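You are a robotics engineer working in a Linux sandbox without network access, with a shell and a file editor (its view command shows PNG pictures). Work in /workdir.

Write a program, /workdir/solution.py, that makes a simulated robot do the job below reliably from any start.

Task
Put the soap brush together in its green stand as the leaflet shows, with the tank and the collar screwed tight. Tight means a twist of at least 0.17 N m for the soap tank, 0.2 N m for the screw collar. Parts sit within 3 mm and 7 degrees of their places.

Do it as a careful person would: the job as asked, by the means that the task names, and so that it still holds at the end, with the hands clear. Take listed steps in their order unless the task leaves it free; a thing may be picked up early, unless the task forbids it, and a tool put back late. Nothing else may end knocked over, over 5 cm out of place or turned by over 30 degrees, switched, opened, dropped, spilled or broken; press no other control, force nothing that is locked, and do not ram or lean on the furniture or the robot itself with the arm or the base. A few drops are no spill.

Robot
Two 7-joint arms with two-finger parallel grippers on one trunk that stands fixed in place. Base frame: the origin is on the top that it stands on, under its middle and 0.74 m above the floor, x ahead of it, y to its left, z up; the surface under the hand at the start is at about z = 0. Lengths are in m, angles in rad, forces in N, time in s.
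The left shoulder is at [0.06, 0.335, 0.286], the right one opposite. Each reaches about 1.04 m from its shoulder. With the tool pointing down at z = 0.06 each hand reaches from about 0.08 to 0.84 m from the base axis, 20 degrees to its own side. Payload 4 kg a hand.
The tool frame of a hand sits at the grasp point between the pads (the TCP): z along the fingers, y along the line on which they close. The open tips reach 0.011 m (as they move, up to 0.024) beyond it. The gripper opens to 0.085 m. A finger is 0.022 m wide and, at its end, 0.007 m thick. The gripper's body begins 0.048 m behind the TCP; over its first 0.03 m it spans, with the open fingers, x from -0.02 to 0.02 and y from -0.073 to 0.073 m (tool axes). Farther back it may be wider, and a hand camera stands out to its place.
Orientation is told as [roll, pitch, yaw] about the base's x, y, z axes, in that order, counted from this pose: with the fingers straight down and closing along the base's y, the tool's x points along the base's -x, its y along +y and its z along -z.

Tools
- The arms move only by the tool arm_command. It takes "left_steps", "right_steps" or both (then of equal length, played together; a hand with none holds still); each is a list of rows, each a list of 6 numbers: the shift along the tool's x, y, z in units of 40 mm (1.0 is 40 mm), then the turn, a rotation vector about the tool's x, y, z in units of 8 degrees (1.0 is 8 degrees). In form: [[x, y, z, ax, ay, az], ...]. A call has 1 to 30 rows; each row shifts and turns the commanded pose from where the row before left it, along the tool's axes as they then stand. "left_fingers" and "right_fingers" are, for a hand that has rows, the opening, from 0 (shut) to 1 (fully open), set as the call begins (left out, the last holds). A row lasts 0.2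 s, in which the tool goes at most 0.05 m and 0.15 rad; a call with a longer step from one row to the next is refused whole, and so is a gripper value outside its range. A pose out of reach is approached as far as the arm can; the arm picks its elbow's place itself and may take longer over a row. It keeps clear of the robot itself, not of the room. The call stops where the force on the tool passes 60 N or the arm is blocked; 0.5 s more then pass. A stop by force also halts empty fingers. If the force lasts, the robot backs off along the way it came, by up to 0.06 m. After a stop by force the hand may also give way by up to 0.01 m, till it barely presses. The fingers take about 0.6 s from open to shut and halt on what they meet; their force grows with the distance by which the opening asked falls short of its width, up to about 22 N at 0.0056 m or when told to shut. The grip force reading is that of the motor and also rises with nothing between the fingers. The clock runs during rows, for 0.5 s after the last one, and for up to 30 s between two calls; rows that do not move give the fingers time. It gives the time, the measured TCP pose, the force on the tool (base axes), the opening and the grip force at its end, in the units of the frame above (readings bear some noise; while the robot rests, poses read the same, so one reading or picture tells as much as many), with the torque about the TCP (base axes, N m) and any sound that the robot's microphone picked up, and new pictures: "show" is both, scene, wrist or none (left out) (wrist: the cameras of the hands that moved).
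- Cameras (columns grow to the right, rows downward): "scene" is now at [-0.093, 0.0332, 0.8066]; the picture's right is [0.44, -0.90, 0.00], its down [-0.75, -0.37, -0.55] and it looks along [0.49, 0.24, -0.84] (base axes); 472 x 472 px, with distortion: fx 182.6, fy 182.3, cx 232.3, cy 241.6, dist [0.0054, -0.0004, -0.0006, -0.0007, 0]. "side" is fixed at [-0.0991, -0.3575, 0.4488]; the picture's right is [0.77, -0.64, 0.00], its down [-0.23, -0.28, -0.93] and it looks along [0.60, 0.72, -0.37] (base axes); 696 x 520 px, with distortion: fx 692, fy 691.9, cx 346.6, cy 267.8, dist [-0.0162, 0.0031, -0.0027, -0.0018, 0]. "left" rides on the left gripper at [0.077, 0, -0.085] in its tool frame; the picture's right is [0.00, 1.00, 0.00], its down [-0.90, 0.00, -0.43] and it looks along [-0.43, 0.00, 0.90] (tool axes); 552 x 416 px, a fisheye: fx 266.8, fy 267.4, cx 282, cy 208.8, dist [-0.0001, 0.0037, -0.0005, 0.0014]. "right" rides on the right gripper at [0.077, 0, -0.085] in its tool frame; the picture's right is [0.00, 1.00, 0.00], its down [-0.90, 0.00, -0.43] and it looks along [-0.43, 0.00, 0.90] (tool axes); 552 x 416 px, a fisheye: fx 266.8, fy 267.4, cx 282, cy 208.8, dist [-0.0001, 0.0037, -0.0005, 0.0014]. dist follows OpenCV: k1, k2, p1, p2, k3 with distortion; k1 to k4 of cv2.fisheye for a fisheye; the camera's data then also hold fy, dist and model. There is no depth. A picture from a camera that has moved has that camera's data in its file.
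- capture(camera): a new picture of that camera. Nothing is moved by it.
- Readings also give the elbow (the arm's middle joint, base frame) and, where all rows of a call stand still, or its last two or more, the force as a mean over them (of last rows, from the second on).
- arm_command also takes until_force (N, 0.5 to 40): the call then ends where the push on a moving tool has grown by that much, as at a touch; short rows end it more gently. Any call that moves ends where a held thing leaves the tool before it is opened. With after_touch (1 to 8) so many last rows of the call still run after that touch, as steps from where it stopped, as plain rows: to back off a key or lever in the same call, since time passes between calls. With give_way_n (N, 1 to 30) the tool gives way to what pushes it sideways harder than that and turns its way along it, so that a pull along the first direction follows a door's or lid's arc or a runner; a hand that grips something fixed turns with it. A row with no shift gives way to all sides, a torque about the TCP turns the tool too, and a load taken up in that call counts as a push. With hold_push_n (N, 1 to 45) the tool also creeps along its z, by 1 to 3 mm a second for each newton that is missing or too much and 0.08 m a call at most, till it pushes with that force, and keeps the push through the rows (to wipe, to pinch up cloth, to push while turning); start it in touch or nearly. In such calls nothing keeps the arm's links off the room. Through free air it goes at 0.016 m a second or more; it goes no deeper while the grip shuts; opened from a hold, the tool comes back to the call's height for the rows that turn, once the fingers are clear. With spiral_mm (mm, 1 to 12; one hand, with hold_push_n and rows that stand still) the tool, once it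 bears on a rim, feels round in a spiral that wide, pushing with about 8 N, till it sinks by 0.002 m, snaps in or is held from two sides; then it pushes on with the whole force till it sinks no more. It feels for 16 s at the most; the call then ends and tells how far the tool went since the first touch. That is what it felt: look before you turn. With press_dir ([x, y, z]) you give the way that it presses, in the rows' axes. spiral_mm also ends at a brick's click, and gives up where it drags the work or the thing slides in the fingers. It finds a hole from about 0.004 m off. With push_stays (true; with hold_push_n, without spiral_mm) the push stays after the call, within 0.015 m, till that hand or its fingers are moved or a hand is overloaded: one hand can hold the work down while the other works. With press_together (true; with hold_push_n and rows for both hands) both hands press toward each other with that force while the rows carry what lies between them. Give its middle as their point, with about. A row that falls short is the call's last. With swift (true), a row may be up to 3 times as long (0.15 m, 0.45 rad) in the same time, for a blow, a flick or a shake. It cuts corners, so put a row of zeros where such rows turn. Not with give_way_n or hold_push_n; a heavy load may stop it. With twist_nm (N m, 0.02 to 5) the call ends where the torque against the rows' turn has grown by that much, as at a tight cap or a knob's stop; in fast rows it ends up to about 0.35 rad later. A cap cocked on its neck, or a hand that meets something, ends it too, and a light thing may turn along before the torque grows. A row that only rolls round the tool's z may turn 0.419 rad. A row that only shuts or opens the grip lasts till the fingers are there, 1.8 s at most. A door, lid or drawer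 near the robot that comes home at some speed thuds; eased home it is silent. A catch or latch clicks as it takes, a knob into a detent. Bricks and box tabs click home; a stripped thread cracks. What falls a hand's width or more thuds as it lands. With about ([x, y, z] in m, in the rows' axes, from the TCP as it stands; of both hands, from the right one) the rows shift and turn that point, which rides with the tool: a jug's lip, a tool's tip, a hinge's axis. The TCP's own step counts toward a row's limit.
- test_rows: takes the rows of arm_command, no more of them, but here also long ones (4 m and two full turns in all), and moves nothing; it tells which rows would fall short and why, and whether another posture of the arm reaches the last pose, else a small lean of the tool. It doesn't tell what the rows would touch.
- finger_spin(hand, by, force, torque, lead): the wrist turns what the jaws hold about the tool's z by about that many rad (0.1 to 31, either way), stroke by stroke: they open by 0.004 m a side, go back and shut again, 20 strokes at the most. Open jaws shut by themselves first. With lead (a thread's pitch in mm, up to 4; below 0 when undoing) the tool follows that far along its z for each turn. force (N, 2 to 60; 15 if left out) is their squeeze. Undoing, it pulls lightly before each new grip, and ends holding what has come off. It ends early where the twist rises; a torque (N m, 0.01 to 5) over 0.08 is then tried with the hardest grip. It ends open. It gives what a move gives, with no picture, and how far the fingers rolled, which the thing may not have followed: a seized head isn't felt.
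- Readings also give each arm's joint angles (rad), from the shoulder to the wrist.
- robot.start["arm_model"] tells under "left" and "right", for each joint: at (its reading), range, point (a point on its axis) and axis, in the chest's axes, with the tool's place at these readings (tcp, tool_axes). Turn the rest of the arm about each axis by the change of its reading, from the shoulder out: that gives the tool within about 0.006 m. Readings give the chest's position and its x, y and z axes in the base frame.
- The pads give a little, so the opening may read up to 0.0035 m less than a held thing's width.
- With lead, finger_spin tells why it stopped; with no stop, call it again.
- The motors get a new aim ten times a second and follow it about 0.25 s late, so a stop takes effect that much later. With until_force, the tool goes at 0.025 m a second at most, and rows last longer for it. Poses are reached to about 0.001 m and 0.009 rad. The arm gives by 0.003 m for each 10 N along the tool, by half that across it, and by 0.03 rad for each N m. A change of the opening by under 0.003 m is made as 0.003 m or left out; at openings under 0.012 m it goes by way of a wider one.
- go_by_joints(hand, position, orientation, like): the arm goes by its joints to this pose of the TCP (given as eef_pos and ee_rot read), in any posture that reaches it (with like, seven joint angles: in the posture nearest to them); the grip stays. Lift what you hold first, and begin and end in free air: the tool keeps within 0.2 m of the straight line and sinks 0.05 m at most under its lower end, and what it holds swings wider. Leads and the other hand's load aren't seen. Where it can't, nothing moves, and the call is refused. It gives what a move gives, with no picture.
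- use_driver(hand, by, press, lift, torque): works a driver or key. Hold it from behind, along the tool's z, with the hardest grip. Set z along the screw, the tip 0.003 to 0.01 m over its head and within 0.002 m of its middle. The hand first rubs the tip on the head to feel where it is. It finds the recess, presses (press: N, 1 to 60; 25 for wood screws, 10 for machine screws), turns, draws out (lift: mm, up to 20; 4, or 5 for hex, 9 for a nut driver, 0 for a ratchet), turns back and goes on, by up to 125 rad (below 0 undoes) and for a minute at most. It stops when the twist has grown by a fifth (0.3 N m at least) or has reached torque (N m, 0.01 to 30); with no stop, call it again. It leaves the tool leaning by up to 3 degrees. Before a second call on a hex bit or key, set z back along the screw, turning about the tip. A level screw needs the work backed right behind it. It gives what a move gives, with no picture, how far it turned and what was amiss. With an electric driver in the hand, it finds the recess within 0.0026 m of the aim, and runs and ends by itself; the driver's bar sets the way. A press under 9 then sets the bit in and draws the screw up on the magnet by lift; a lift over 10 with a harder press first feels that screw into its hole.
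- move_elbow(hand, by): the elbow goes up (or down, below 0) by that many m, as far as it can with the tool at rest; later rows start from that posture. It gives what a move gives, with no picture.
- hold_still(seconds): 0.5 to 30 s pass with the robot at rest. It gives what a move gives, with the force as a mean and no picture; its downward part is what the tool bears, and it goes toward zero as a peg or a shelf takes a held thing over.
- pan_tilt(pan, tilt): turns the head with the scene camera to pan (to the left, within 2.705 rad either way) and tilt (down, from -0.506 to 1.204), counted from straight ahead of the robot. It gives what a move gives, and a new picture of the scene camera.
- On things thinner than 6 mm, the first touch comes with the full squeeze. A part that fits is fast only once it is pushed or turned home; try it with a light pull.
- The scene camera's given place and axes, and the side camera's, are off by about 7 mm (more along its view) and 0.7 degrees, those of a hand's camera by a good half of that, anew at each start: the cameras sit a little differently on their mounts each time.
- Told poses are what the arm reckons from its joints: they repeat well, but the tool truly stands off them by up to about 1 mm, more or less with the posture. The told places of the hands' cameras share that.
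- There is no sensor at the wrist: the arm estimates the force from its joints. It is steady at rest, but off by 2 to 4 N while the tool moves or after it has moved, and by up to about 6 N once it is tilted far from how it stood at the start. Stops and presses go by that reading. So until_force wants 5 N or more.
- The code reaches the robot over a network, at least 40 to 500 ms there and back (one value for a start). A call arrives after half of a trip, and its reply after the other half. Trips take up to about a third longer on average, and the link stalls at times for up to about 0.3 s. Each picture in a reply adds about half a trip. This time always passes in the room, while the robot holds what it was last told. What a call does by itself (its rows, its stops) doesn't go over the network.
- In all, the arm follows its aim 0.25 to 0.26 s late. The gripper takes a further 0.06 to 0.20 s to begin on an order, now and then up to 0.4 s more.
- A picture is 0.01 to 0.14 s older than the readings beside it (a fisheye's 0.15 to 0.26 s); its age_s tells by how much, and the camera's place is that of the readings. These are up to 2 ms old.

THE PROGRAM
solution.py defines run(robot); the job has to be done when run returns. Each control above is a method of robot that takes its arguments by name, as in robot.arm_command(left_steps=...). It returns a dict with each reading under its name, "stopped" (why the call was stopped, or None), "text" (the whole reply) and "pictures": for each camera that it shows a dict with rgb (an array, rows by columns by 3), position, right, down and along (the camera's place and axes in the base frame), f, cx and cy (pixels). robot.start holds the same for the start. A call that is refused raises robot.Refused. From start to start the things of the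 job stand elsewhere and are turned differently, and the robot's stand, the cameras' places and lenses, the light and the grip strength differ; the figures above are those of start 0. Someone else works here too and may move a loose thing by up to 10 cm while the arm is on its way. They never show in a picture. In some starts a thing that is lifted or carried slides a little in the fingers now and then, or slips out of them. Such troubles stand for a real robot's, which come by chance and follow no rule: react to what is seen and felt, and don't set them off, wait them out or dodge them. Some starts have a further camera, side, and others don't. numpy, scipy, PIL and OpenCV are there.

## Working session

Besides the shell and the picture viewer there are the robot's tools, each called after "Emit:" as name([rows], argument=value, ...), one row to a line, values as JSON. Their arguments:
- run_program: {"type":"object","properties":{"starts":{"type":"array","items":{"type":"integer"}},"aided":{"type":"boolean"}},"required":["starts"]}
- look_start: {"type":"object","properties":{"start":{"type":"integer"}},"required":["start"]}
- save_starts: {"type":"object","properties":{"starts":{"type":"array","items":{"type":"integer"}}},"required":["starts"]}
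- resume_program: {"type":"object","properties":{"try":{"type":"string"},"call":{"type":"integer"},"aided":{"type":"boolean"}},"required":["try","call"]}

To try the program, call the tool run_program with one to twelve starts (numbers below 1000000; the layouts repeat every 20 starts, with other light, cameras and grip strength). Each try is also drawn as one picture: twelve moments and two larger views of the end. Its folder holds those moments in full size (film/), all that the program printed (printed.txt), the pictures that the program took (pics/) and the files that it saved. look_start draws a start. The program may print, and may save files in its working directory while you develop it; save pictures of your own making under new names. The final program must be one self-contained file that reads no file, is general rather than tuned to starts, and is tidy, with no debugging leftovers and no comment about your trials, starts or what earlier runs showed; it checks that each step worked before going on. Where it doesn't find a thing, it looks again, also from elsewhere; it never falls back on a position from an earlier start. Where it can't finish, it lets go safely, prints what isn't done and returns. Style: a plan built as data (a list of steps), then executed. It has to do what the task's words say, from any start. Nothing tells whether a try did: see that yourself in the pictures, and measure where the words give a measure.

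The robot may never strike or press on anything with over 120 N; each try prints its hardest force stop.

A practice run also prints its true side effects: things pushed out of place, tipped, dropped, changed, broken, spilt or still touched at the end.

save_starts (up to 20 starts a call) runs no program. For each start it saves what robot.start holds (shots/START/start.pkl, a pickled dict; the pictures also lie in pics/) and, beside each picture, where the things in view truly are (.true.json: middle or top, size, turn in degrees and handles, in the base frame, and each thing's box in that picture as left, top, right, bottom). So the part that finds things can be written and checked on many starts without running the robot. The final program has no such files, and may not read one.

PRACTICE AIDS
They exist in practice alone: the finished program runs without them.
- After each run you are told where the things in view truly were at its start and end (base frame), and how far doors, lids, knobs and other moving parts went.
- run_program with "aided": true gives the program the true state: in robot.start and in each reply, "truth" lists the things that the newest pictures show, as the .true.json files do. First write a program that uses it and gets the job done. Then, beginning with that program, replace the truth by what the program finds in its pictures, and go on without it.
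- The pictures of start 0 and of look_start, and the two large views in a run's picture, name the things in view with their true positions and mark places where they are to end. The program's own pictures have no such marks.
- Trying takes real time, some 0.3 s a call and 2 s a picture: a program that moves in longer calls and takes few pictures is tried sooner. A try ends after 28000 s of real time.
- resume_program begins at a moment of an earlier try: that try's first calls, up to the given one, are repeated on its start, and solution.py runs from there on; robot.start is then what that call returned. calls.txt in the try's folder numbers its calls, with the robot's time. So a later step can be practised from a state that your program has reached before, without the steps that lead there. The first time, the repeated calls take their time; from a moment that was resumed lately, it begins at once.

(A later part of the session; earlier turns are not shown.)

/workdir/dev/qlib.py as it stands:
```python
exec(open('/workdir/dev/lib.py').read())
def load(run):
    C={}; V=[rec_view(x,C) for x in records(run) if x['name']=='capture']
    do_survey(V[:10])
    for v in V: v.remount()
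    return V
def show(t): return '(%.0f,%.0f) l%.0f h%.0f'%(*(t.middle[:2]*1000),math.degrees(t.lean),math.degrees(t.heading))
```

```bash
cd /workdir && cat src/a_geometry.py src/b_parts.py src/c_view.py
```

```text
import math
from collections import Counter, defaultdict
from contextlib import nullcontext, suppress
from dataclasses import dataclass
from functools import cache, cached_property
from itertools import combinations, pairwise, product

import cv2
import numpy as np
from scipy import ndimage
from scipy.optimize import least_squares
from scipy.spatial import ConvexHull
from scipy.spatial.transform import Rotation

MM = 0.001
UP = np.array([0.0, 0.0, 1.0])
HANDS = ("left", "right")
HEADINGS = np.arange(24) * math.pi / 12


class Trouble(Exception):
    """A step cannot be carried out as things stand."""


class Lost(Trouble):
    """Something is not where it was thought to be."""


# ---------------------------------------------------------------- geometry

ZERO_TOOL = np.diag([-1.0, 1.0, -1.0])
FULL_OPENING = 0.085
UPPER, LINKS = 10, 20       # so many of an arm's spheres stand for its upper arm, and for all but its hand


def axes_from_angles(angles):
    return Rotation.from_euler("xyz", angles).as_matrix() @ ZERO_TOOL


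def angles_from_axes(axes):
    return Rotation.from_matrix(axes @ ZERO_TOOL).as_euler("xyz")


def level(heading):
    return np.array([math.cos(heading), math.sin(heading), 0.0])


def tool_axes(heading, tilt=0.0):
    """Fingers down with the camera toward `heading`; `tilt` swings the fingers up toward that side."""
    x = math.cos(tilt) * level(heading) + math.sin(tilt) * UP
    z = math.sin(tilt) * level(heading) - math.cos(tilt) * UP
    return np.column_stack([x, np.cross(z, x), z])


def at(xy, z):
    return np.array([xy[0], xy[1], z], float)


def wrap(angle):
    return (angle + math.pi) % (2 * math.pi) - math.pi


def unit(vectors):
    return vectors / np.maximum(np.linalg.norm(vectors, axis=-1, keepdims=True), 1e-12)


def across_axis(axis, angles):
    """Unit vectors all round an axis."""
    first = unit(np.cross(axis, [1.0, 0.0, 0.0] if abs(axis[0]) < 0.8 else [0.0, 1.0, 0.0]))
    return np.outer(np.cos(angles), first) + np.outer(np.sin(angles), np.cross(axis, first))


def tip_reach(opening):
    """How far the fingertips stand beyond the TCP; they move on an arc as they close."""
    return math.sqrt(0.0575 ** 2 - (opening / 2 - 0.0057) ** 2) - 0.033


class Kinematics:
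    """Forward and inverse kinematics of one arm, from the robot's own model."""

    def __init__(self, start, hand):
        model = start["arm_model"][hand]
        chest, origin = np.array(start["chest axes"], float).T, np.array(start["chest position"], float)
        self.zero, self.limits = np.array(model["at"]), np.array(model["range"])
        self.points = np.array(model["point"]) @ chest.T + origin
        self.axes = np.array(model["axis"]) @ chest.T
        self.axes /= np.linalg.norm(self.axes, axis=1)[:, None]
        self.cross = [np.cross(np.eye(3), axis) for axis in self.axes]
        self.tcp = chest @ np.array(model["tcp"]) + origin
        self.tool = Rotation.from_matrix(chest @ np.array(model["tool_axes"]).T).as_matrix()
        tcp, _, joints, _ = self.forward(np.zeros(7))
        self.shoulder = joints[1]
        self.upper, self.fore, self.hand = np.diff([joints[1, 2], joints[3, 2], joints[5, 2], tcp[2]])

    def forward(self, q):
        """TCP, tool axes, and a point and the axis of every joint."""
        turn, shift = np.eye(3), np.zeros(3)
        joints, axes = np.zeros((7, 3)), np.zeros((7, 3))
        for i, (angle, k) in enumerate(zip(q - self.zero, self.cross)):
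            joints[i], axes[i] = turn @ self.points[i] + shift, turn @ self.axes[i]
            turn = turn @ (np.eye(3) + math.sin(angle) * k + (1 - math.cos(angle)) * k @ k)
            shift = joints[i] - turn @ self.points[i]
        return turn @ self.tcp + shift, turn @ self.tool, joints, axes

    def margin(self, q):
        return min((q - self.limits[:, 0]).min(), (self.limits[:, 1] - q).min())

    def refine(self, position, axes, q):
        """The posture next to q, with the same elbow roll, that gives the pose; None if there is none."""
        q, free = np.array(q, float), [0, 1, 3, 4, 5, 6]
        for _ in range(12):
            tcp, tool, joints, directions = self.forward(q)
            error = np.r_[position - tcp, 0.15 * np.cross(tool.T, axes.T).sum(axis=0)]
            if np.linalg.norm(error) < 2e-4:
                return q
            jacobian = np.vstack([np.cross(directions, tcp - joints).T, 0.3 * directions.T])[:, free]
            step = jacobian.T @ np.linalg.solve(jacobian @ jacobian.T + 2e-5 * np.eye(6), error)
            q[free] += step * min(1.0, 0.4 / np.abs(step).max())
        return None

    def postures(self, position, axes):
        """Elbow-up postures for a pose, the one with the least wrist roll first."""
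        wrist = position - self.hand * axes[:, 2] - self.shoulder
        bend = (wrist @ wrist - self.upper ** 2 - self.fore ** 2) / (2 * self.upper * self.fore)
        if abs(bend) >= 1:
            return []
        q = np.zeros(7)
        q[0] = math.atan2(wrist[1], wrist[0]) * np.sign(self.axes[0, 2])
        q[3] = math.acos(bend)
        q[1] = math.atan2(math.hypot(*wrist[:2]), wrist[2]) - math.atan2(
            self.fore * math.sin(q[3]), self.upper + self.fore * bend)
        _, tool, _, directions = self.forward(q)
        m = tool.T @ axes
        signs = np.sign([directions[4] @ tool[:, 2], directions[5] @ tool[:, 1], directions[6] @ tool[:, 2]])
        roll, pitch = math.atan2(m[1, 2], m[0, 2]), math.acos(np.clip(m[2, 2], -1, 1))
        spin = math.atan2(m[2, 1], -m[2, 0])
        found = []
        for wrist_angles in ([roll, pitch, spin], [roll + math.pi, -pitch, spin + math.pi]):
            q[4:] = wrap(signs * wrist_angles)
            solved = self.refine(position, axes, q) if self.margin(q) > -0.05 else None
            if solved is not None and self.margin(solved) > 0.03:
                found.append(solved)
        return sorted(found, key=lambda posture: abs(posture[4]))

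    def swings(self, position, axes):
        """The elbow-up postures for a pose, and those with the elbow swung to either side."""
        for upright in self.postures(position, axes):
            yield upright
            for swing in (0.3, -0.3):
                posture = upright
                for _ in range(3):
                    posture = self.refine(position, axes, posture + swing * np.eye(7)[2])
                    if posture is None or self.margin(posture) < 0.05:
                        break
                    yield posture


def hand_spheres(opening):
    """Rows of (x, y, z, radius) in the tool frame that cover the gripper and its camera."""
    tip, pad = tip_reach(opening), opening / 2 + 0.004
    half = [(x, pad, tip - back, 0.007) for back in (0.005, 0.016) for x in (-0.005, 0.005)]
    half += [(0, pad + 0.006, tip - 0.034, 0.014), (0, 0.7 * pad + 0.02, -0.042, 0.018),
             (0, 0.044 + 0.12 * opening, -0.065, 0.021), (0, 0.015, -0.07, 0.024), (0, 0.018, -0.098, 0.038)]
    middle = [(0, 0, -0.135, 0.046), (0.077, 0, -0.098, 0.036), (0.055, 0, -0.125, 0.028)]
    return np.array(half + [(x, -y, z, r) for x, y, z, r in half] + middle)


def link_spheres(joints, tcp):
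    """Spheres over an arm from its shoulder down to the gripper's flange."""
    shoulder, elbow, wrist = joints[1::2]
    centres = np.vstack([np.linspace(shoulder, elbow, UPPER, endpoint=False), np.linspace(elbow, wrist, 7),
                         wrist + np.outer([0.15, 0.3, 0.43], tcp - wrist)])
    return np.column_stack([centres, [0.062] * (LINKS - 3) + [0.052] * 3])


def placed(spheres, position, axes):
    return np.column_stack([spheres[:, :3] @ axes.T + position, spheres[:, 3]])


def gap_between(first, second):
    apart = np.linalg.norm(first[:, None, :3] - second[None, :, :3], axis=2)
    return (apart - first[:, None, 3] - second[None, :, 3]).min()


# ---------------------------------------------------------------- the parts

@dataclass(frozen=True, eq=False)
class Part:
    """A turned shape. Its sizes are in mm; heights count from its own foot, `seat` from the table."""

    name: str
    outline: tuple          # half cross-section as (radius, height) corners
    tint: tuple             # its warmth and greenness, less those of the table
    least: float            # a poorer match of this shape and tint is something else
    seat: float             # height of its foot in the finished brush
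    width: float = 0.0      # between the pads when it is held
    tips: float = 0.0       # height of the fingertips when it is held
    guide: float = 0.0      # how far it goes down into or over the part below it
    waist: float = 0.0      # the height at which the fingertips aim when it has fallen over
    leans: tuple = (90, 180)    # how far its axis is off upright when it has fallen over, degrees
    underside: tuple = ()   # a further tint that it shows when it has fallen over
    coils: int = 0          # how many turns of wire it shows when it lies on its side
    ledge: float = 0.0      # the height at which a part that falls on it comes to rest
    thread: float = 0.0     # how far it sinks while it is screwed home
    tight: float = 0.0      # the twist that it needs, N m
    grip: float = 0.0       # the opening that is asked for to hold it, m; only a soft part is spared the full squeeze
    give: float = 1.7       # how much less than its width the opening may read when it is held

    @property
    def radius(self):
        return max(r for r, _ in self.outline) * MM

    @property
    def height(self):
        return max(z for _, z in self.outline) * MM

    @property
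    def broad(self):
        return self.radius > 0.02

    @property
    def size(self):
        """How high it reaches at most, however it rests."""
        return max(self.height, 2 * self.radius)


STAND = Part("stand", ((0, 0), (38, 0), (38, 22), (30, 22), (28, 19), (28, 6), (0, 6)),
             tint=(-0.48, 0.15), least=0.2, seat=0, ledge=12)
HEAD = Part("bristle head", ((0, 0), (25.5, 0), (25.5, 22), (27, 22), (27, 28), (19, 30), (19, 38), (8.1, 37.6),
                             (7.7, 28.5), (0, 28.5)),
            tint=(-0.75, -0.13), least=0.3, seat=6, width=53.4, tips=21, guide=16, waist=21,
            underside=(-0.2, -0.015), ledge=38)
VALVE = Part("soap valve", ((0, 0), (7, 0), (7.2, 16), (3.7, 16), (3.8, 24.5), (0, 24.5)),
             tint=(0.5, 0), least=0.11, seat=34, width=13.9, tips=11, guide=10, waist=14, leans=(90,))
SPRING = Part("pump spring", ((5, 0), (6.6, 0), (6.6, 26), (5, 26)),
              tint=(-0.16, -0.015), least=0.16, seat=50, width=12.9, tips=12, guide=8, waist=14, leans=(90,),
              coils=7)
PISTON = Part("pump piston", ((7.7, 0), (9.7, 0), (9.7, 12), (5.2, 12.7), (5.3, 27.7), (0, 27.7), (0, 10), (7.7, 10)),
              tint=(-0.2, -0.015), least=0.25, seat=66, width=19.1, tips=2, guide=10, waist=14, leans=(105, 180))
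TANK = Part("soap tank", ((21, 0), (26, 0), (26, 41), (16.7, 44), (16.7, 52), (10.5, 52), (10.5, 42), (21, 40)),
            tint=(-0.45, -0.03), least=0.25, seat=34, width=51.6, tips=20, guide=4.4, waist=24, ledge=43,
            thread=6, tight=0.17)
BUTTON = Part("pump button", ((0, 0), (16.4, 0), (16.4, 2), (11.2, 2.5), (11.2, 17.6), (8.5, 20.3), (0, 20.3)),
              tint=(-0.05, 0.35), least=0.22, seat=86, width=21, tips=8.5, guide=7, waist=15, leans=(108, 180),
              grip=0.0185, give=8)
COLLAR = Part("screw collar", ((18.7, 0), (22, 0), (22, 14), (12.4, 14), (12.4, 12.5), (18.7, 12.5)),
              tint=(-0.65, -0.13), least=0.3, seat=78, width=43.5, tips=3, guide=4.4, waist=13, thread=6, tight=0.2)
PARTS = (STAND, HEAD, VALVE, SPRING, PISTON, TANK, BUTTON, COLLAR)
PITCH = 3 * MM


@dataclass
class Thing:
    """A part where it is: the middle of its foot, and its axis from foot to top."""

    part: Part
    foot: np.ndarray
    axis: np.ndarray

    @property
    def middle(self):
        return self.foot + self.axis * self.part.height / 2

    @property
    def lean(self):
        return math.acos(np.clip(self.axis[2], -1, 1))

    @property
    def lies(self):
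        return abs(self.axis[2]) < 0.9

    @property
    def heading(self):
        return math.atan2(self.axis[1], self.axis[0])

    @property
    def bottom(self):
        """The height of its lowest point."""
        return self.foot[2] + min(z * self.axis[2] - r * math.sin(self.lean) for r, z in self.part.outline) * MM

    def shifted(self, shift):
        return Thing(self.part, self.foot + shift, self.axis)

    def distance(self, points):
        """From each point to the cylinder that encloses the part."""
        offset = points - self.middle
        along = offset @ self.axis
        across = np.linalg.norm(offset - along[:, None] * self.axis, axis=1)
        gaps = np.stack([across - self.part.radius, np.abs(along) - self.part.height / 2])
        return np.linalg.norm(np.maximum(gaps, 0), axis=0) + np.minimum(gaps.max(axis=0), 0)

    def spheres(self):
        """Rows of (x, y, z, radius) that fill the enclosing cylinder."""
        size = min(self.part.radius, self.part.height / 2, 0.012)
        ring = (self.part.radius - size) * across_axis(self.axis, np.arange(8) * math.pi / 4)
        centres = np.vstack([self.foot + self.axis * z + ring for z in (size, self.part.height - size)])
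        return np.column_stack([centres, np.full(len(centres), 1.2 * size)])


def standing(part, xy, z=0.0):
    return Thing(part, at(xy, z), UP)


def resting(part, point, lean, heading):
    """A part that rests at a point's height with its middle over it, its top leaning toward `heading`."""
    thing = Thing(part, np.zeros(3), math.sin(lean) * level(heading) + math.cos(lean) * UP)
    return thing.shifted(point - at(thing.middle, thing.bottom))


# ---------------------------------------------------------------- pictures

def table_grid(x_range, y_range, step):
    x, y = np.meshgrid(np.arange(*x_range, step), np.arange(*y_range, step), indexing="ij")
    return np.dstack([x, y, np.zeros_like(x)])


def disc(radius):
    return cv2.getStructuringElement(cv2.MORPH_ELLIPSE, (2 * radius + 1, 2 * radius + 1))


class Camera:
    """A hand's camera: its place on the tool as first told, and what has been learnt about it since."""

    def __init__(self, picture, position, axes):
        self.place = axes.T @ (picture["position"] - position)
        self.axes = axes.T @ Rotation.from_matrix(
            np.column_stack([picture["right"], picture["down"], picture["along"]])).as_matrix()
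        self.mount = np.zeros(6)            # a shift and a turn in its own axes that correct the place
        self.table = np.zeros((0, 2))       # tints of the table top in its pictures


class View:
    """A picture of a hand's camera, taken at this pose and opening of the tool."""

    def __init__(self, picture, camera, position, axes, opening):
        self.rgb, self.camera = picture["rgb"], camera
        self.tcp, self.tool, self.opening = position, axes, opening
        self.focal = np.array([picture["f"], picture.get("fy", picture["f"])])
        self.centre = np.array([picture["cx"], picture["cy"]])
        self.dist = np.array(picture["dist"][:4])
        self.size = np.array(self.rgb.shape[1::-1])
        self.remount()
        rows, columns = np.indices(self.rgb.shape[:2])
        self.lens = np.hypot(columns - self.centre[0], rows - self.centre[1]) < 1.05 * self.focal[0]
        self.usable = self.lens & ~self.covered(placed(hand_spheres(opening), position, axes))
        red, green, blue = np.moveaxis(np.log(cv2.GaussianBlur(self.rgb.astype(np.float32), (0, 0), 0.7) + 6), 2, 0)
        self.raw_tints = np.dstack([red - blue, green - (red + blue) / 2])
        pixels = self.project(table_grid((0.12, 0.48), (-0.08, 0.4), 0.02))
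        camera.table = np.vstack([camera.table, self.sample(self.raw_tints, pixels)[self.flag(self.usable, pixels)]])

    @cached_property
    def tints(self):
        """Warmth and greenness of each pixel, less those of the table top round it."""
        tints = self.raw_tints - np.median(self.camera.table, axis=0).astype(np.float32)
        warmth, greenness = np.moveaxis(cv2.GaussianBlur(tints, (0, 0), 1.5), 2, 0)
        bare = ((np.abs(warmth - 0.03) < 0.16) & (np.abs(greenness) < 0.045) & self.usable).astype(np.float32)
        return tints - cv2.blur(tints * bare[..., None], (41, 41)) / (cv2.blur(bare, (41, 41))[..., None] + 0.03)

    @cached_property
    def slopes(self):
        """xx, xy and yy of the colour gradient, in units of the picture's grain."""
        mix = np.array([[0.58, 0.58, 0.58], [1.4, 0, -1.4], [-0.8, 1.6, -0.8]], np.float32)
        image = cv2.GaussianBlur(self.rgb.astype(np.float32) @ mix.T, (0, 0), 0.8)
        dx, dy = cv2.Scharr(image, -1, 1, 0) / 32, cv2.Scharr(image, -1, 0, 1) / 32
        tensor = np.dstack([(dx * dx).sum(axis=2), (dx * dy).sum(axis=2), (dy * dy).sum(axis=2)])
        return tensor / max(np.median(tensor[..., 0] + tensor[..., 2]), 1.0)

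    def remount(self):
        camera = self.camera
        self.place = self.tcp + self.tool @ (camera.place + camera.axes @ camera.mount[:3])
        self.axes = self.tool @ camera.axes @ Rotation.from_rotvec(camera.mount[3:]).as_matrix()

    def project(self, points):
        local = (points - self.place) @ self.axes
        across = np.maximum(np.hypot(local[..., 0], local[..., 1]), 1e-9)
        angle = np.arctan2(across, local[..., 2])
        bent = angle * np.polyval(np.r_[self.dist[::-1], 1.0], np.minimum(angle, 1.5) ** 2)
        return self.centre + self.focal * local[..., :2] * (bent / across)[..., None]

    def worth(self, points):
        """How much this picture can tell about points on the table: more from near by and from above."""
        offset = self.place - points
        reach = np.linalg.norm(offset, axis=-1)
        return np.maximum(offset[..., 2] / reach - 0.45, 0) / reach ** 2

    def covered(self, spheres):
        """The pixels behind these spheres."""
        mask = np.zeros(self.rgb.shape[:2], np.uint8)
        for *centre, radius in spheres:
            offset = centre - self.place
            reach = np.linalg.norm(offset)
            if reach > 1.3 * radius and offset @ self.axes[:, 2] > 0.2 * reach:
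                ring = across_axis(offset / reach, np.arange(16) * math.pi / 8) * radius
                cv2.fillConvexPoly(mask, np.round(self.project(centre + ring)).astype(np.int32), 1)
        return mask > 0

    def silhouette(self, thing, margin):
        """The pixels behind a part's enclosing cylinder."""
        ring = across_axis(thing.axis, np.arange(16) * math.pi / 8) * (thing.part.radius + margin)
        corners = np.vstack([thing.foot + ring, thing.foot + thing.axis * (thing.part.height + margin) + ring])
        mask = np.zeros(self.rgb.shape[:2], np.uint8)
        cv2.fillConvexPoly(mask, cv2.convexHull(np.round(self.project(corners)).astype(np.int32)), 1)
        return mask > 0

    def flag(self, mask, pixels):
        """A mask's value at pixels; False outside the picture."""
        index = np.round(pixels).astype(int)
        inside = ((index >= 0) & (index < self.size)).all(axis=-1)
        index = np.clip(index, 0, self.size - 1)
        return inside & mask[index[..., 1], index[..., 0]]

    def sample(self, image, pixels):
        flat = pixels.reshape(len(pixels), -1, 2).astype(np.float32)
        values = cv2.remap(image, flat, None, cv2.INTER_LINEAR, borderMode=cv2.BORDER_REPLICATE)
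        return values.reshape(pixels.shape[:-1] + image.shape[2:])


def bare_table(view, things):
    """The pixels that surely show the wooden top, a green mat, or one of these things on them."""
    warmth, greenness = np.moveaxis(cv2.GaussianBlur(view.tints, (0, 0), 1.0), 2, 0)
    bare = (warmth > -0.09) & (warmth < 0.25) & (np.abs(greenness) < 0.045)
    bare |= (warmth > -0.58) & (warmth < 0) & (greenness > 0.012 - 0.06 * warmth) & (greenness < 0.12)
    for thing in things:
        bare |= view.silhouette(thing, 0.008)
    bare = cv2.morphologyEx((bare & view.usable).astype(np.uint8), cv2.MORPH_OPEN, disc(8))
    patches, _ = ndimage.label(cv2.erode(bare, disc(2)))
    return (patches > 0) & (np.bincount(patches.ravel()) > 3000)[patches]


class Room:
    """What stands on the table apart from the parts: for each cell, the height at which two pictures see past it."""

    CELL, TALLEST, MAST_FOOT = 0.008, 0.28, 0.14
    X, Y = (-0.2, 0.9), (-0.7, 0.8)

    def __init__(self, views, things):
        ground = table_grid(self.X, self.Y, self.CELL)
        heights = np.full((len(views), *ground.shape[:2]), self.TALLEST)
        for view, lowest in zip(views, heights):
            bare = bare_table(view, things)
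            for z in np.arange(0, self.TALLEST, self.CELL)[::-1]:
                lowest[view.flag(bare, view.project(ground + z * UP))] = z
        self.heights = ndimage.grey_closing(ndimage.grey_opening(np.sort(heights, axis=0)[1], size=2), size=3)
        self.heights = np.minimum(self.heights, np.where(np.linalg.norm(ground, axis=2) < 0.1, self.MAST_FOOT, 1))
        solid = self.heights[:, :, None] > np.arange(self.CELL / 2, self.TALLEST + 0.16, self.CELL)
        self.field = (ndimage.distance_transform_edt(~solid) - ndimage.distance_transform_edt(solid)) * self.CELL
        self.field -= np.sign(self.field) * self.CELL / 2

    def distance(self, points):
        index = (points - [self.X[0], self.Y[0], self.CELL / 2]) / self.CELL
        return ndimage.map_coordinates(self.field, index.T, order=1, mode="nearest")
```

```bash
cd /workdir && cat src/d_edges.py src/d_find.py; cat dev/lib.py dev/build.sh dev/shift.py
```

```text
# ---------------------------------------------------------------- fitting shapes to edges

@cache
def section(part):
    """Which cells of a quarter-millimetre (radius, height) grid lie well inside the part."""
    corners = np.array(part.outline, float)
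    corners[corners[:, 0] == 0, 0] = -1
    inside = np.zeros((400, 400), np.uint8)
    cv2.fillPoly(inside, [np.round(corners[:, ::-1] * 4 + [8, 0]).astype(np.int32)], 1)
    return cv2.erode(inside, disc(1)) > 0


def hides(thing, points, eye):
    """Whether the thing stands between each point and the eye."""
    rays = points[:, None] + unit(eye - points)[:, None] * np.geomspace(0.0008, 0.1, 48)[:, None] - thing.foot
    height = rays @ thing.axis
    radius = np.sqrt(np.maximum((rays * rays).sum(axis=2) - height ** 2, 0))
    cells = np.clip(np.round([radius * 4000, height * 4000 + 8]), 0, 399).astype(int)
    return section(thing.part)[cells[0], cells[1]].any(axis=1)


def edge_marks(thing, view, spacing=2.5):
    """Points, `spacing` pixels apart, and directions along a part's rims and along its contours from this side."""
    eye = view.place - thing.foot
    lift = eye @ thing.axis
    aside = np.linalg.norm(eye - lift * thing.axis)
    toward = unit(eye - lift * thing.axis + 1e-9)
    across = np.cross(thing.axis, toward)
    step = spacing * np.linalg.norm(eye) / view.focal[0]
    corners = np.array(thing.part.outline) * MM
    if thing.lies and thing.part.coils:
        corners = np.vstack([corners[0], np.linspace(corners[1], corners[2], thing.part.coils + 1), corners[3]])
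    marks = []      # angle, radius, height, and the direction's share round, outward and upward
    for (r, z), (next_r, next_z) in zip(corners, np.roll(corners, -1, axis=0)):
        if r > 0:
            count = 2 * math.ceil(math.pi * r / step)
            marks += [(angle, r, z, 1, 0, 0) for angle in (np.arange(count) + 0.5) * 2 * math.pi / count]
        out, up = next_r - r, next_z - z
        if r > 0 and up > 0 and abs(up * r + out * (lift - z)) < up * aside:
            angle = math.acos((up * r + out * (lift - z)) / (up * aside))
            count = round(np.linalg.norm(np.cross(unit(eye), out * across + up * thing.axis)) / step)
            marks += [(side * angle, r + out * t, z + up * t, 0, out, up)
                      for t in (np.arange(count) + 0.5) / max(count, 1) for side in (-1, 1)]
    angle, r, z, round_, out, up = np.array(marks).T[..., None]
    radial = np.cos(angle) * toward + np.sin(angle) * across
    return (thing.foot + r * radial + z * thing.axis,
            unit(round_ * np.cross(thing.axis, radial) + out * radial + up * thing.axis))


def visible_marks(view, thing, around=()):
    """The marks of a part that neither it nor the things around it hide; the tank is clear."""
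    points, directions = edge_marks(thing, view)
    for other in (thing, *(other for other in around if other.part is not TANK)):
        seen = ~hides(other, points, view.place)
        points, directions = points[seen], directions[seen]
    return points, directions


class Sketch:
    """Marks on edges that a view should show, as far as they fall within a mask."""

    def __init__(self, view, points, directions, mask):
        self.view = view
        pixels = view.project(points)
        keep = view.flag(mask, pixels)
        self.share = keep.sum() / max(len(keep), 1)
        self.points, self.pixels = points[keep], pixels[keep]
        along = unit(view.project(self.points + 0.1 * MM * directions[keep]) - self.pixels)
        self.normals = along[:, ::-1] * [1, -1]

    def slopes(self, pixels):
        """The squared slope across and along the edges when the marks stand at these pixels."""
        xx, xy, yy = np.moveaxis(self.view.sample(self.view.slopes, pixels), -1, 0)
        x, y = self.normals.T
        across = np.maximum(xx * x * x + 2 * xy * x * y + yy * y * y, 0)
        return across, xx + yy - across

    def agreement(self, pixels):
        """How well the picture's edges run like the sketch's: about 0 by chance, 1 at best."""
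        across, along = self.slopes(pixels)
        return ((across - along) / (across + along + 4)).mean(axis=-1)

    def strength(self, pixels):
        across, along = self.slopes(pixels)
        return np.log1p(across / (4 + along)).mean(axis=-1)

    def flow(self, shifts):
        """How the marks move in the picture for each of these small shifts of their points."""
        return np.array([self.view.project(self.points + shift) - self.pixels for shift in shifts])


def lattice(count, dimensions=2):
    """Whole-number points of a square or cube round the origin."""
    return np.indices([2 * count + 1] * dimensions).reshape(dimensions, -1).T - count


def align(sketches, flows, reach, weights=None):
    """The mix of flows, each up to `reach`, that best lays sketches on their pictures; and how well they then agree."""
    def rate(measure, mixes):
        return np.average([measure(sketch, sketch.pixels + np.tensordot(mixes, flow, 1))
                           for sketch, flow in zip(sketches, flows)], axis=0, weights=weights)

    steps = 1.5 / np.sqrt(np.square(flows[0]).sum(axis=2).mean(axis=1))
    counts = np.ceil(reach / steps).astype(int)
    mixes = (np.indices(2 * counts + 1).reshape(len(steps), -1).T - counts) * steps
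    for finer in (0.4, 0.2, 0.08):
        mixes = mixes[np.argmax(rate(Sketch.strength, mixes))] + lattice(2, len(steps)) * finer * steps
    best = mixes[np.argmax(rate(Sketch.strength, mixes))]
    return best, rate(Sketch.agreement, best[None])[0]


def fit(view, thing, reach, around=()):
    """The thing shifted over the table onto its edges in the picture, and how well they agree; 0 if it isn't in view."""
    if not view.worth(thing.middle) or not view.flag(view.lens, view.project(thing.middle)):
        return thing, 0.0
    sketch = Sketch(view, *visible_marks(view, thing, around), view.usable)
    if sketch.share < 0.6:
        return thing, 0.0
    shift, agreement = align([sketch], [sketch.flow(np.eye(3)[:2] * MM)], reach / MM)
    return thing.shifted(at(shift, 0) * MM), agreement


def misfit(view, thing):
    """How much better a held part's edges would agree with the picture had it slid or tipped between the pads."""
    points, directions = visible_marks(view, thing)
    closing = view.tool[:, 1]
    between = np.abs((points - view.tcp) @ closing) < view.opening / 2 - 0.3 * MM
    sketch = Sketch(view, points[between], directions[between], view.lens)
    across = np.cross(closing, unit(thing.middle - view.place))
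    flows = sketch.flow([across * MM, np.cross(math.radians(1) * closing, sketch.points - thing.middle)])
    mixes = lattice(24) * [0.35, 0.8]
    strengths = sketch.strength(sketch.pixels + np.tensordot(mixes, flows, 1))
    return strengths.max() / strengths[(np.abs(mixes) <= [1.3, 4]).all(axis=1)].max()


FINGER_EDGES = np.array([     # ends of the edges of one open fingertip, in mm in the tool frame
    [(11, 43, 7.1), (11, 49.1, 7.1)], [(11, 44.2, -27.1), (11, 49.1, -27.1)],
    [(11, 44.2, 5), (11, 44.2, -25)], [(11, 49.1, 5), (11, 49.1, -25)],
    [(7, 42, 8.8), (-7, 42, 8.8)], [(-9.2, 42, 3), (-9.2, 42, -17)]])


def sight_finger(views, side):
    """A point of an open finger, and the pixel at which these pictures of one camera show it."""
    ends = FINGER_EDGES * [1, side, 1] * MM
    points = np.linspace(ends[:, 0], ends[:, 1], 10, axis=1).reshape(-1, 3)
    directions = np.repeat(unit(ends[:, 1] - ends[:, 0]), 10, axis=0)
    sketches = [Sketch(view, view.tcp + points @ view.tool.T, directions @ view.tool.T, view.lens) for view in views]
    offset, agreement = align(sketches, [np.eye(2)[:, None]] * len(views), 24)
    point = sketches[0].points.mean(axis=0)
    return [(views[0], point, views[0].project(point) + offset)] if agreement > 0.4 else []


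# ---------------------------------------------------------------- finding the parts

SCAN_STEP = 0.002
TABLE = table_grid((0.05, 0.7), (-0.35, 0.65), SCAN_STEP)
TINT_SCALE = np.array([1, 2.5], np.float32)


def likeness(tints, part, fallen):
    """For each pixel, from 0 to 1: whether it has a tint of the part, and whether it has any but the table's."""
    tints, like = tints * TINT_SCALE, 0.0
    for tint in (part.tint, part.underside) if fallen and part.underside else (part.tint,):
        wanted = tint * TINT_SCALE
        size = np.linalg.norm(wanted)
        along, off = tints @ wanted / size, np.abs(tints @ [wanted[1], -wanted[0]]) / size
        like = np.maximum(like, np.clip((along / size - 0.25) / 0.45, 0, 1) * np.clip(3.5 - along / size, 0, 1)
                          * np.clip(2 - off / (0.08 + 0.25 * np.abs(along)), 0, 1))
    return like.astype(np.float32), np.clip(np.hypot(along, off) / 0.1 - 0.7, 0, 1).astype(np.float32)


def band(inner, outer):
    """A kernel that averages over a ring."""
    count = math.ceil(outer / SCAN_STEP)
    radius = np.hypot(*np.mgrid[-count:count + 1, -count:count + 1]) * SCAN_STEP
    kernel = ((radius >= inner) & (radius <= outer)).astype(np.float32)
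    return kernel / kernel.sum()


def blobs(views, part, ground, fallen):
    """(score, place) for each patch of the part's tint and size with table round it, the likeliest first."""
    core, ring = band(0, 0.85 * part.radius), band(1.25 * part.radius + 0.004, 1.25 * part.radius + 0.012)
    points = ground + ((0.6 * part.height + part.radius) / 2 if fallen else 0.6 * part.height) * UP
    total, weight = 0.0, 1.0
    for view in views:
        pixels = view.project(points)
        seen = view.flag(view.usable, pixels).astype(np.float32)
        like, foreign = (view.sample(image, pixels) * seen for image in likeness(view.tints, part, fallen))
        core_seen, ring_seen = cv2.filter2D(seen, -1, core), cv2.filter2D(seen, -1, ring)
        inside = cv2.filter2D(like, -1, core) / (core_seen + 1e-3)
        outside = cv2.filter2D(like + foreign, -1, ring) / (2 * ring_seen + 1e-3)
        worth = view.worth(points) * (core_seen > 0.9) * (ring_seen > 0.5)
        total, weight = total + worth * inside * (1 - outside), weight + worth
    scores = total / weight
    peaks = (scores == ndimage.maximum_filter(scores, 9)) & (scores > 0.2)
    return sorted(zip(scores[peaks], ground[peaks]), key=lambda blob: -blob[0])


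def overlap(view, thing):
    """From 0 to 1: how well the patch of the part's tint matches its silhouette."""
    round_ = across_axis(thing.axis, np.linspace(0, 2 * math.pi, 21))
    rings = view.project(np.array([thing.foot + (r * round_ + z * thing.axis) * MM for r, z in thing.part.outline]))
    border = 0.012 * view.focal[0] / np.linalg.norm(thing.middle - view.place)
    low = np.clip(rings.min(axis=(0, 1)) - border, 0, view.size - 1).astype(int)
    high = np.clip(rings.max(axis=(0, 1)) + border, low + 1, view.size).astype(int)
    window = np.s_[low[1]:high[1], low[0]:high[0]]
    shape = np.zeros((high - low)[::-1], np.uint8)
    rings = np.round((rings - low) * 16).astype(np.int32)
    for a, b in zip(rings, np.roll(rings, 1, axis=0)):
        for patch in np.stack([a[:-1], a[1:], b[1:], b[:-1]], axis=1):
            cv2.fillConvexPoly(shape, patch, 1, shift=4)
    near = view.usable[window] & (cv2.distanceTransform(1 - shape, cv2.DIST_L2, 3) < border)
    like = likeness(view.tints[window], thing.part, thing.lean)[0]
    return (like * shape)[near].sum() / (np.maximum(like, shape)[near].sum() + 1)


def nearest_views(views, point):
    worths = [view.worth(point) * view.flag(view.usable, view.project(point)) for view in views]
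    return [views[k] for k in np.argsort(worths)[:-5:-1] if worths[k] > 0]


def judge(views, thing, reach, pool=np.mean):
    """The thing where it best fits the nearest pictures, and how well it does in all of them."""
    fits = [(view, *fit(view, thing, reach)) for view in nearest_views(views, thing.middle)]
    fits = [(fitted.foot, agreement * overlap(view, fitted)) for view, fitted, agreement in fits if agreement]
    if not fits:
        return thing, 0.0
    feet, merits = zip(*fits)
    return Thing(thing.part, np.median(feet, axis=0), thing.axis), pool(merits)


def judge_fallen(views, part, place):
    """Like `judge`, for whichever way of resting at the place fits best."""
    def poorest(merits):
        return min(merits) * len(merits) / len(views)

    def best(xy, lean, headings, reach):
        judged = (judge(views, resting(part, at(xy, place[2]), lean, heading), reach, poorest) for heading in headings)
        return max(judged, key=lambda option: option[1])

    options = []
    for lean in np.radians([0, *part.leans]):
        thing, _ = best(place, lean, HEADINGS if 0 < lean < 3 else [0], 0.012)
        for turn in (0.1, 0.04):
            thing, merit = best(thing.middle, lean, thing.heading + turn * np.arange(-1, 2), 0.002)
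        options.append((thing, merit))
    return max(options, key=lambda option: option[1])


def apart(a, b):
    return min(a.distance(b.middle[None])[0], b.distance(a.middle[None])[0]) > 0


def candidates(views, part, known, ground, fallen):
    """Those of the `blobs` that are clear of the known things."""
    return [(score, place) for score, place in blobs(views, part, ground, fallen)
            if all(apart(Thing(part, place, UP), other) for other in known)]


def search(views, parts, known, reach, last_seen):
    """Those of the parts that the pictures show standing on the table; in doubt, where they were last seen."""
    def stayed(thing):
        return thing.part in last_seen and np.linalg.norm((thing.middle - last_seen[thing.part].middle)[:2]) < 0.015

    options = []
    for part in parts:
        judged = [(*judge(views, standing(part, place), reach), score)
                  for score, place in candidates(views, part, known, TABLE, False)[:4]]
        options.append([(thing, merit * score * (1 + stayed(thing))) for thing, merit, score in judged]
                       + [(None, part.least)])
    choices = (choice for choice in product(*options)
               if all(apart(a, b) for a, b in combinations([thing for thing, _ in choice if thing], 2)))
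    return {thing.part: thing for thing, _ in max(choices, key=lambda choice: sum(m for _, m in choice)) if thing}


def search_near(views, part, known, point):
    """The part, upright or fallen, if close pictures show it round a point and resting at that height."""
    ground = table_grid(*np.add.outer(point[:2], [-0.09, 0.09]), SCAN_STEP) + point[2] * UP
    judged = [(*judge_fallen(views, part, place), score)
              for score, place in candidates(views, part, known, ground, True)[:4]]
    options = [(thing, merit * math.sqrt(score)) for thing, merit, score in judged
               if all(apart(thing, other) for other in known)]
    return max(options + [(None, 0.47 * part.least)], key=lambda option: option[1])[0]


def calibrate(views, things):
    """Corrects the cameras' mounts till the fingers show where they are and all pictures agree on the things."""
    cameras = list({view.camera: None for view in views})
    fingers = [sight for camera, side in product(cameras, (-1, 1))
               for sight in sight_finger([view for view in views if view.camera is camera], side)]
    fits = [(view, k, *fit(view, thing, 0.005)) for view, (k, thing) in product(views, enumerate(things))]
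    sights = [(view, k, view.project(fitted.middle)) for view, k, fitted, agreement in fits if agreement > 0.3]

    def miss(view, point, pixel):
        return (view.project(point) - pixel) / view.focal * np.linalg.norm(point - view.place) / MM

    def misses(unknowns):
        mounts, shifts = np.split(unknowns, [6 * len(cameras)])
        for camera, mount in zip(cameras, mounts.reshape(-1, 6)):
            camera.mount = mount * MM
        for view in views:
            view.remount()
        middles = [thing.middle + at(shift, 0) * MM for thing, shift in zip(things, shifts.reshape(-1, 2))]
        return np.concatenate([*(miss(*sight) / 0.2 for sight in fingers),
                               *(miss(view, middles[k], pixel) / 0.7 for view, k, pixel in sights),
                               mounts / np.tile([3, 3, 5, 6, 6, 6], len(cameras)), shifts / 20])

    start = np.r_[np.ravel([camera.mount / MM for camera in cameras]), np.zeros(2 * len(things))]
    solved = least_squares(misses, start, loss="soft_l1", f_scale=2).x
    misses(solved)
    for thing, shift in zip(things, solved[6 * len(cameras):].reshape(-1, 2)):
        thing.foot = thing.foot + at(shift, 0) * MM
import glob, pickle, sys, os
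sys.path.insert(0, '/workdir')
from mont import mont
for f in sorted(glob.glob('/workdir/src/[a-z]_*.py')):
    exec(compile(open(f).read(), f, 'exec'))
TRUE = dict(zip(["brush stand","bristle head","soap valve","pump spring","pump piston","soap tank","pump button","screw collar"], PARTS))
def true_things(t):
    return {TRUE[x['name']]: standing(TRUE[x['name']], x['centre'], x['foot_top_z'][0]) for x in (t or []) if x['name'] in TRUE}
def survey_views(s):
    S = pickle.load(open(f'/workdir/runs/020_start{s}/survey.pkl', 'rb'))
    V = []; T = {}; C = {}
    for x in S:
        T.update(true_things(x['truth']))
        if x['hand'] == 'scene': continue
        p, R = np.array(x['pos']), axes_from_angles(x['rot']); v = View(x['pic'], C.setdefault(x['hand'], Camera(x['pic'], p, R)), p, R, 0.0851)
        v.rgb = x['pic']['rgb']; v.hand = x['hand']; V.append(v)
    return V, T
SS = [0,1,2,4,5,7,8,10,12,14,15,17]
def height_picture(room, things):
    im = cv2.applyColorMap((room.heights / 0.28 * 255).astype(np.uint8), cv2.COLORMAP_TURBO)
    im = cv2.resize(im, None, fx=3, fy=3, interpolation=cv2.INTER_NEAREST)
    for t in things:
        cv2.circle(im, (int((t.foot[1] - room.Y[0]) / room.CELL * 3 + 1.5), int((t.foot[0] - room.X[0]) / room.CELL * 3 + 1.5)), int(t.part.radius / room.CELL * 3), (255, 255, 255), 1)
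    return im[::-1, ::-1].copy()
exec(open('/workdir/dev/recorder.py').read())
def records(run): return list(_records(f'/workdir/runs/{run}/replies.pkl'))
def rec_view(x, C):
    h = x['args']['camera']; r = x['readings']; pic = _unpack(x['reply'])['pictures'][h]
    p, R = np.array(r[h + '_eef_pos']), axes_from_angles(r[h + '_ee_rot'])
    v = View(pic, C.setdefault(h, Camera(pic, p, R)), p, R, r[h + '_width'])
    v.rgb = pic['rgb']; v.hand = h; v.tag = x['tag']; v.n = x['n']; v.truth = {TRUE[n]: t for n, t in x['truth'].items()}; v.width = r[h + '_width']
    return v
def true_thing(part, x):
    return Thing(part, np.array(x['centre']) - UP * part.height / 2, UP)
def crop(v, point, half, scale, draw=None):
    c = np.round(v.project(np.array(point))).astype(int)
    im = cv2.copyMakeBorder(v.rgb[..., ::-1].copy(), 400, 400, 400, 400, cv2.BORDER_CONSTANT)
    c = np.clip(c, -200, 700)
    im = im[c[1] + 400 - half:c[1] + 400 + half, c[0] + 400 - half:c[0] + 400 + half]
    im = cv2.resize(im, None, fx=scale, fy=scale, interpolation=cv2.INTER_CUBIC)
    for pts, col in draw or ():
        for p in (pts - c + half + 0.5) * scale - 0.5:
            cv2.circle(im, (int(round(p[0])), int(round(p[1]))), 1, col, -1)
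    return im
def best_offset(sk, reach, step=1.0):
    g=np.arange(-reach,reach+1e-6,step); G=np.dstack(np.meshgrid(g,g)).reshape(-1,2)
    o=G[np.argmax(sk.strength(sk.pixels+G[:,None]))]
    for st in (0.4,0.12):
        g=np.arange(-3,4)*st; G=o+np.dstack(np.meshgrid(g,g)).reshape(-1,2)
        o=G[np.argmax(sk.strength(sk.pixels+G[:,None]))]
    return o, sk.agreement((sk.pixels+o)[None])[0]
import time
def run_survey(run):
    C={}; R=[x for x in records(run) if x['name']=='capture']; V=[rec_view(x, C) for x in R[:10]]
    return V,{p:true_thing(p,t) for p,t in V[-1].truth.items()}
LAY={s:f'026_start{s}' for s in (1,2,3,7)}; LAY.update({s%20:f'027_start{s}' for s in (6,9,11,13,16,18,19,32)})
def all_surveys():
    for s in range(20):
        yield (s,*(run_survey(LAY[s]) if s in LAY else survey_views(s)))
def do_survey(V):
    calibrate(V,[])
    F=search(V,[p for p in PARTS if p.radius>0.012],[],0.01,{})
    calibrate(V,list(F.values()))
    F.update(search(V,[p for p in PARTS if p not in F],list(F.values()),0.004,{}))
    return F
#!/bin/bash
cd /workdir
if [ "$1" = final ]; then cat src/[a-z]_*.py > solution.py; else cat src/[a-z]_*.py dev/recorder.py dev/wrap.py $1 > solution.py; fi
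python -c "import ast;ast.parse(open('/workdir/solution.py').read())"; wc -l solution.py; date

def meddle(R):
    """once in a try, makes the program believe that the stack stands elsewhere, as if it had been moved"""
    rng = np.random.default_rng(int(R.start['left_eef_pos'][0] * 1e4)); when = [PARTS[rng.integers(1, 8)]]; insert = Job.insert
    def shifted(job, arm, part, grasp):
        if part in when:
            when.clear(); foot = job.things[STAND].foot
            spots = [foot + rng.uniform(0.05, 0.1) * level(rng.uniform(0, 6.3)) for _ in range(6)]
            spot = max(spots, key=lambda s: job.rig.clearance(np.array([[*at(s, 0.02), 0.04]]), job.stack))
            R.note('MEDDLE shift', part.name, (spot - foot).round(3)); job.restack(spot)
        insert(job, arm, part, grasp)
    Job.insert = shifted
```

```bash
cd /workdir && ls runs/041_start136 && cat runs/041_start136/printed.txt | head -40; cat dev/s5.py; cat /tmp/c.py; cat /tmp/seated.py
```

```text
calls.txt
film
film.png
log.txt
pics
printed.txt
replies.pkl
solution.py
52 Setback: the soap valve is not where it stood.
145 Setback: the pump piston is not seen in its place.
470 Setback: the soap valve is nowhere to be seen.
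809 Setback: the soap valve is nowhere to be seen.
1139 Setback: the soap valve is nowhere to be seen.
1455 Setback: the soap valve is nowhere to be seen.
1461 Not done: fit the soap valve, fit the pump spring, fit the pump piston, fit the soap tank, screw the soap tank, fit the pump button, fit the screw collar, screw the screw collar.
1461 t=3706 wall=2727
exec(open('/workdir/dev/qlib.py').read())
out=[]
for run in sys.argv[2:]:
    run=os.path.basename(run)
    R=[x for x in records(run) if x['name']=='capture']
    C={}; V=[rec_view(x,C) for x in R[:10]]; do_survey(V)
    for x in R:
        if not x['tag'].startswith(('release','review')): continue
        T={TRUE[n]:t for n,t in x['truth'].items()}
        xy=np.array(T[STAND]['centre'][:2])
        stack=[STAND]
        for p in PARTS[1:]:
            c=np.array(T[p]['centre'])
            if np.linalg.norm(c[:2]-xy)<0.006 and abs(c[2]-p.seat*MM-p.height/2)<0.008: stack.append(p)
            else: break
        v=rec_view(x,C)
        job=Job.__new__(Job); job.things={}; job.turned=defaultdict(float); job.done={('fit',p) for p in stack[1:]}
        for p in stack[1:]:
            if p.thread and T[p]['centre'][2]<p.seat*MM+p.height/2+0.002: job.done.add(('screw',p))
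        job.restack(xy)
        try: job.locate_stack(v)
        except Lost: out.append((run,x['n'],x['tag'],stack[-1].name,'LOST',0,0)); continue
        for p,true in [(stack[-1],True)]+[(p,False) for p in PARTS[len(stack):][:1]]:
            _,a,m=job.fit_stacked(v,p,0.004 if p is SPRING else 0.0025)
            out.append((run,x['n'],x['tag'],p.name,true,a,m))
    pickle.dump(out,open(sys.argv[1],'wb'))
import pickle,numpy as np
D=pickle.load(open('/tmp/s5a.pkl','rb'))+pickle.load(open('/tmp/s5b.pkl','rb'))
print([d for d in D if d[4]=='LOST'])
for name in ['bristle head','soap valve','pump spring','pump piston','soap tank','pump button','screw collar']:
    T=[d for d in D if d[3]==name and d[4] is True]; F=[d for d in D if d[3]==name and d[4] is False]
    f=lambda d:'%.2f(%.2f,%.2f)%s'%(d[5]*d[6],d[5],d[6],d[2][2])
    print(name,len(T),len(F)); print('  T',*map(f,sorted(T,key=lambda d:d[5]*d[6])[:6])); print('  F',*map(f,sorted(F,key=lambda d:-d[5]*d[6])[:6])); print('  ag T',np.round(sorted(d[5] for d in T)[:5],2),'F',np.round(sorted(d[5] for d in F)[::-1][:5],2))
import re,glob,collections,numpy as np
D=collections.defaultdict(list)
for f in sorted(glob.glob('/workdir/runs/03[4-9]*/log.txt')+glob.glob('/workdir/runs/04*/log.txt')):
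    L=open(f).read().split('\n'); part=None
    for i,l in enumerate(L):
        if l.startswith('== insert'): part=l[10:].strip()
        if ' PIC ' in l and ' release ' in l:
            for m in L[i+1:i+3]:
                x=re.match(r'  # fit_stacked (\w+ \w+) \[(.*)\] (\S+) (\S+)',m)
                if x and x[1]==part: D[part].append((float(x[3])*float(x[4]),float(x[3]),float(x[4]),f.split('/')[-2],l.split()[0],x[2])); break
for p,v in D.items():
    print(p,len(v),np.round(np.percentile([x[0] for x in v],[10,50]),2),'minag',sorted(x[1] for x in v)[:4])
    for x in sorted(v)[:4]: print('   %.2f'%x[0],*x[1:])
```

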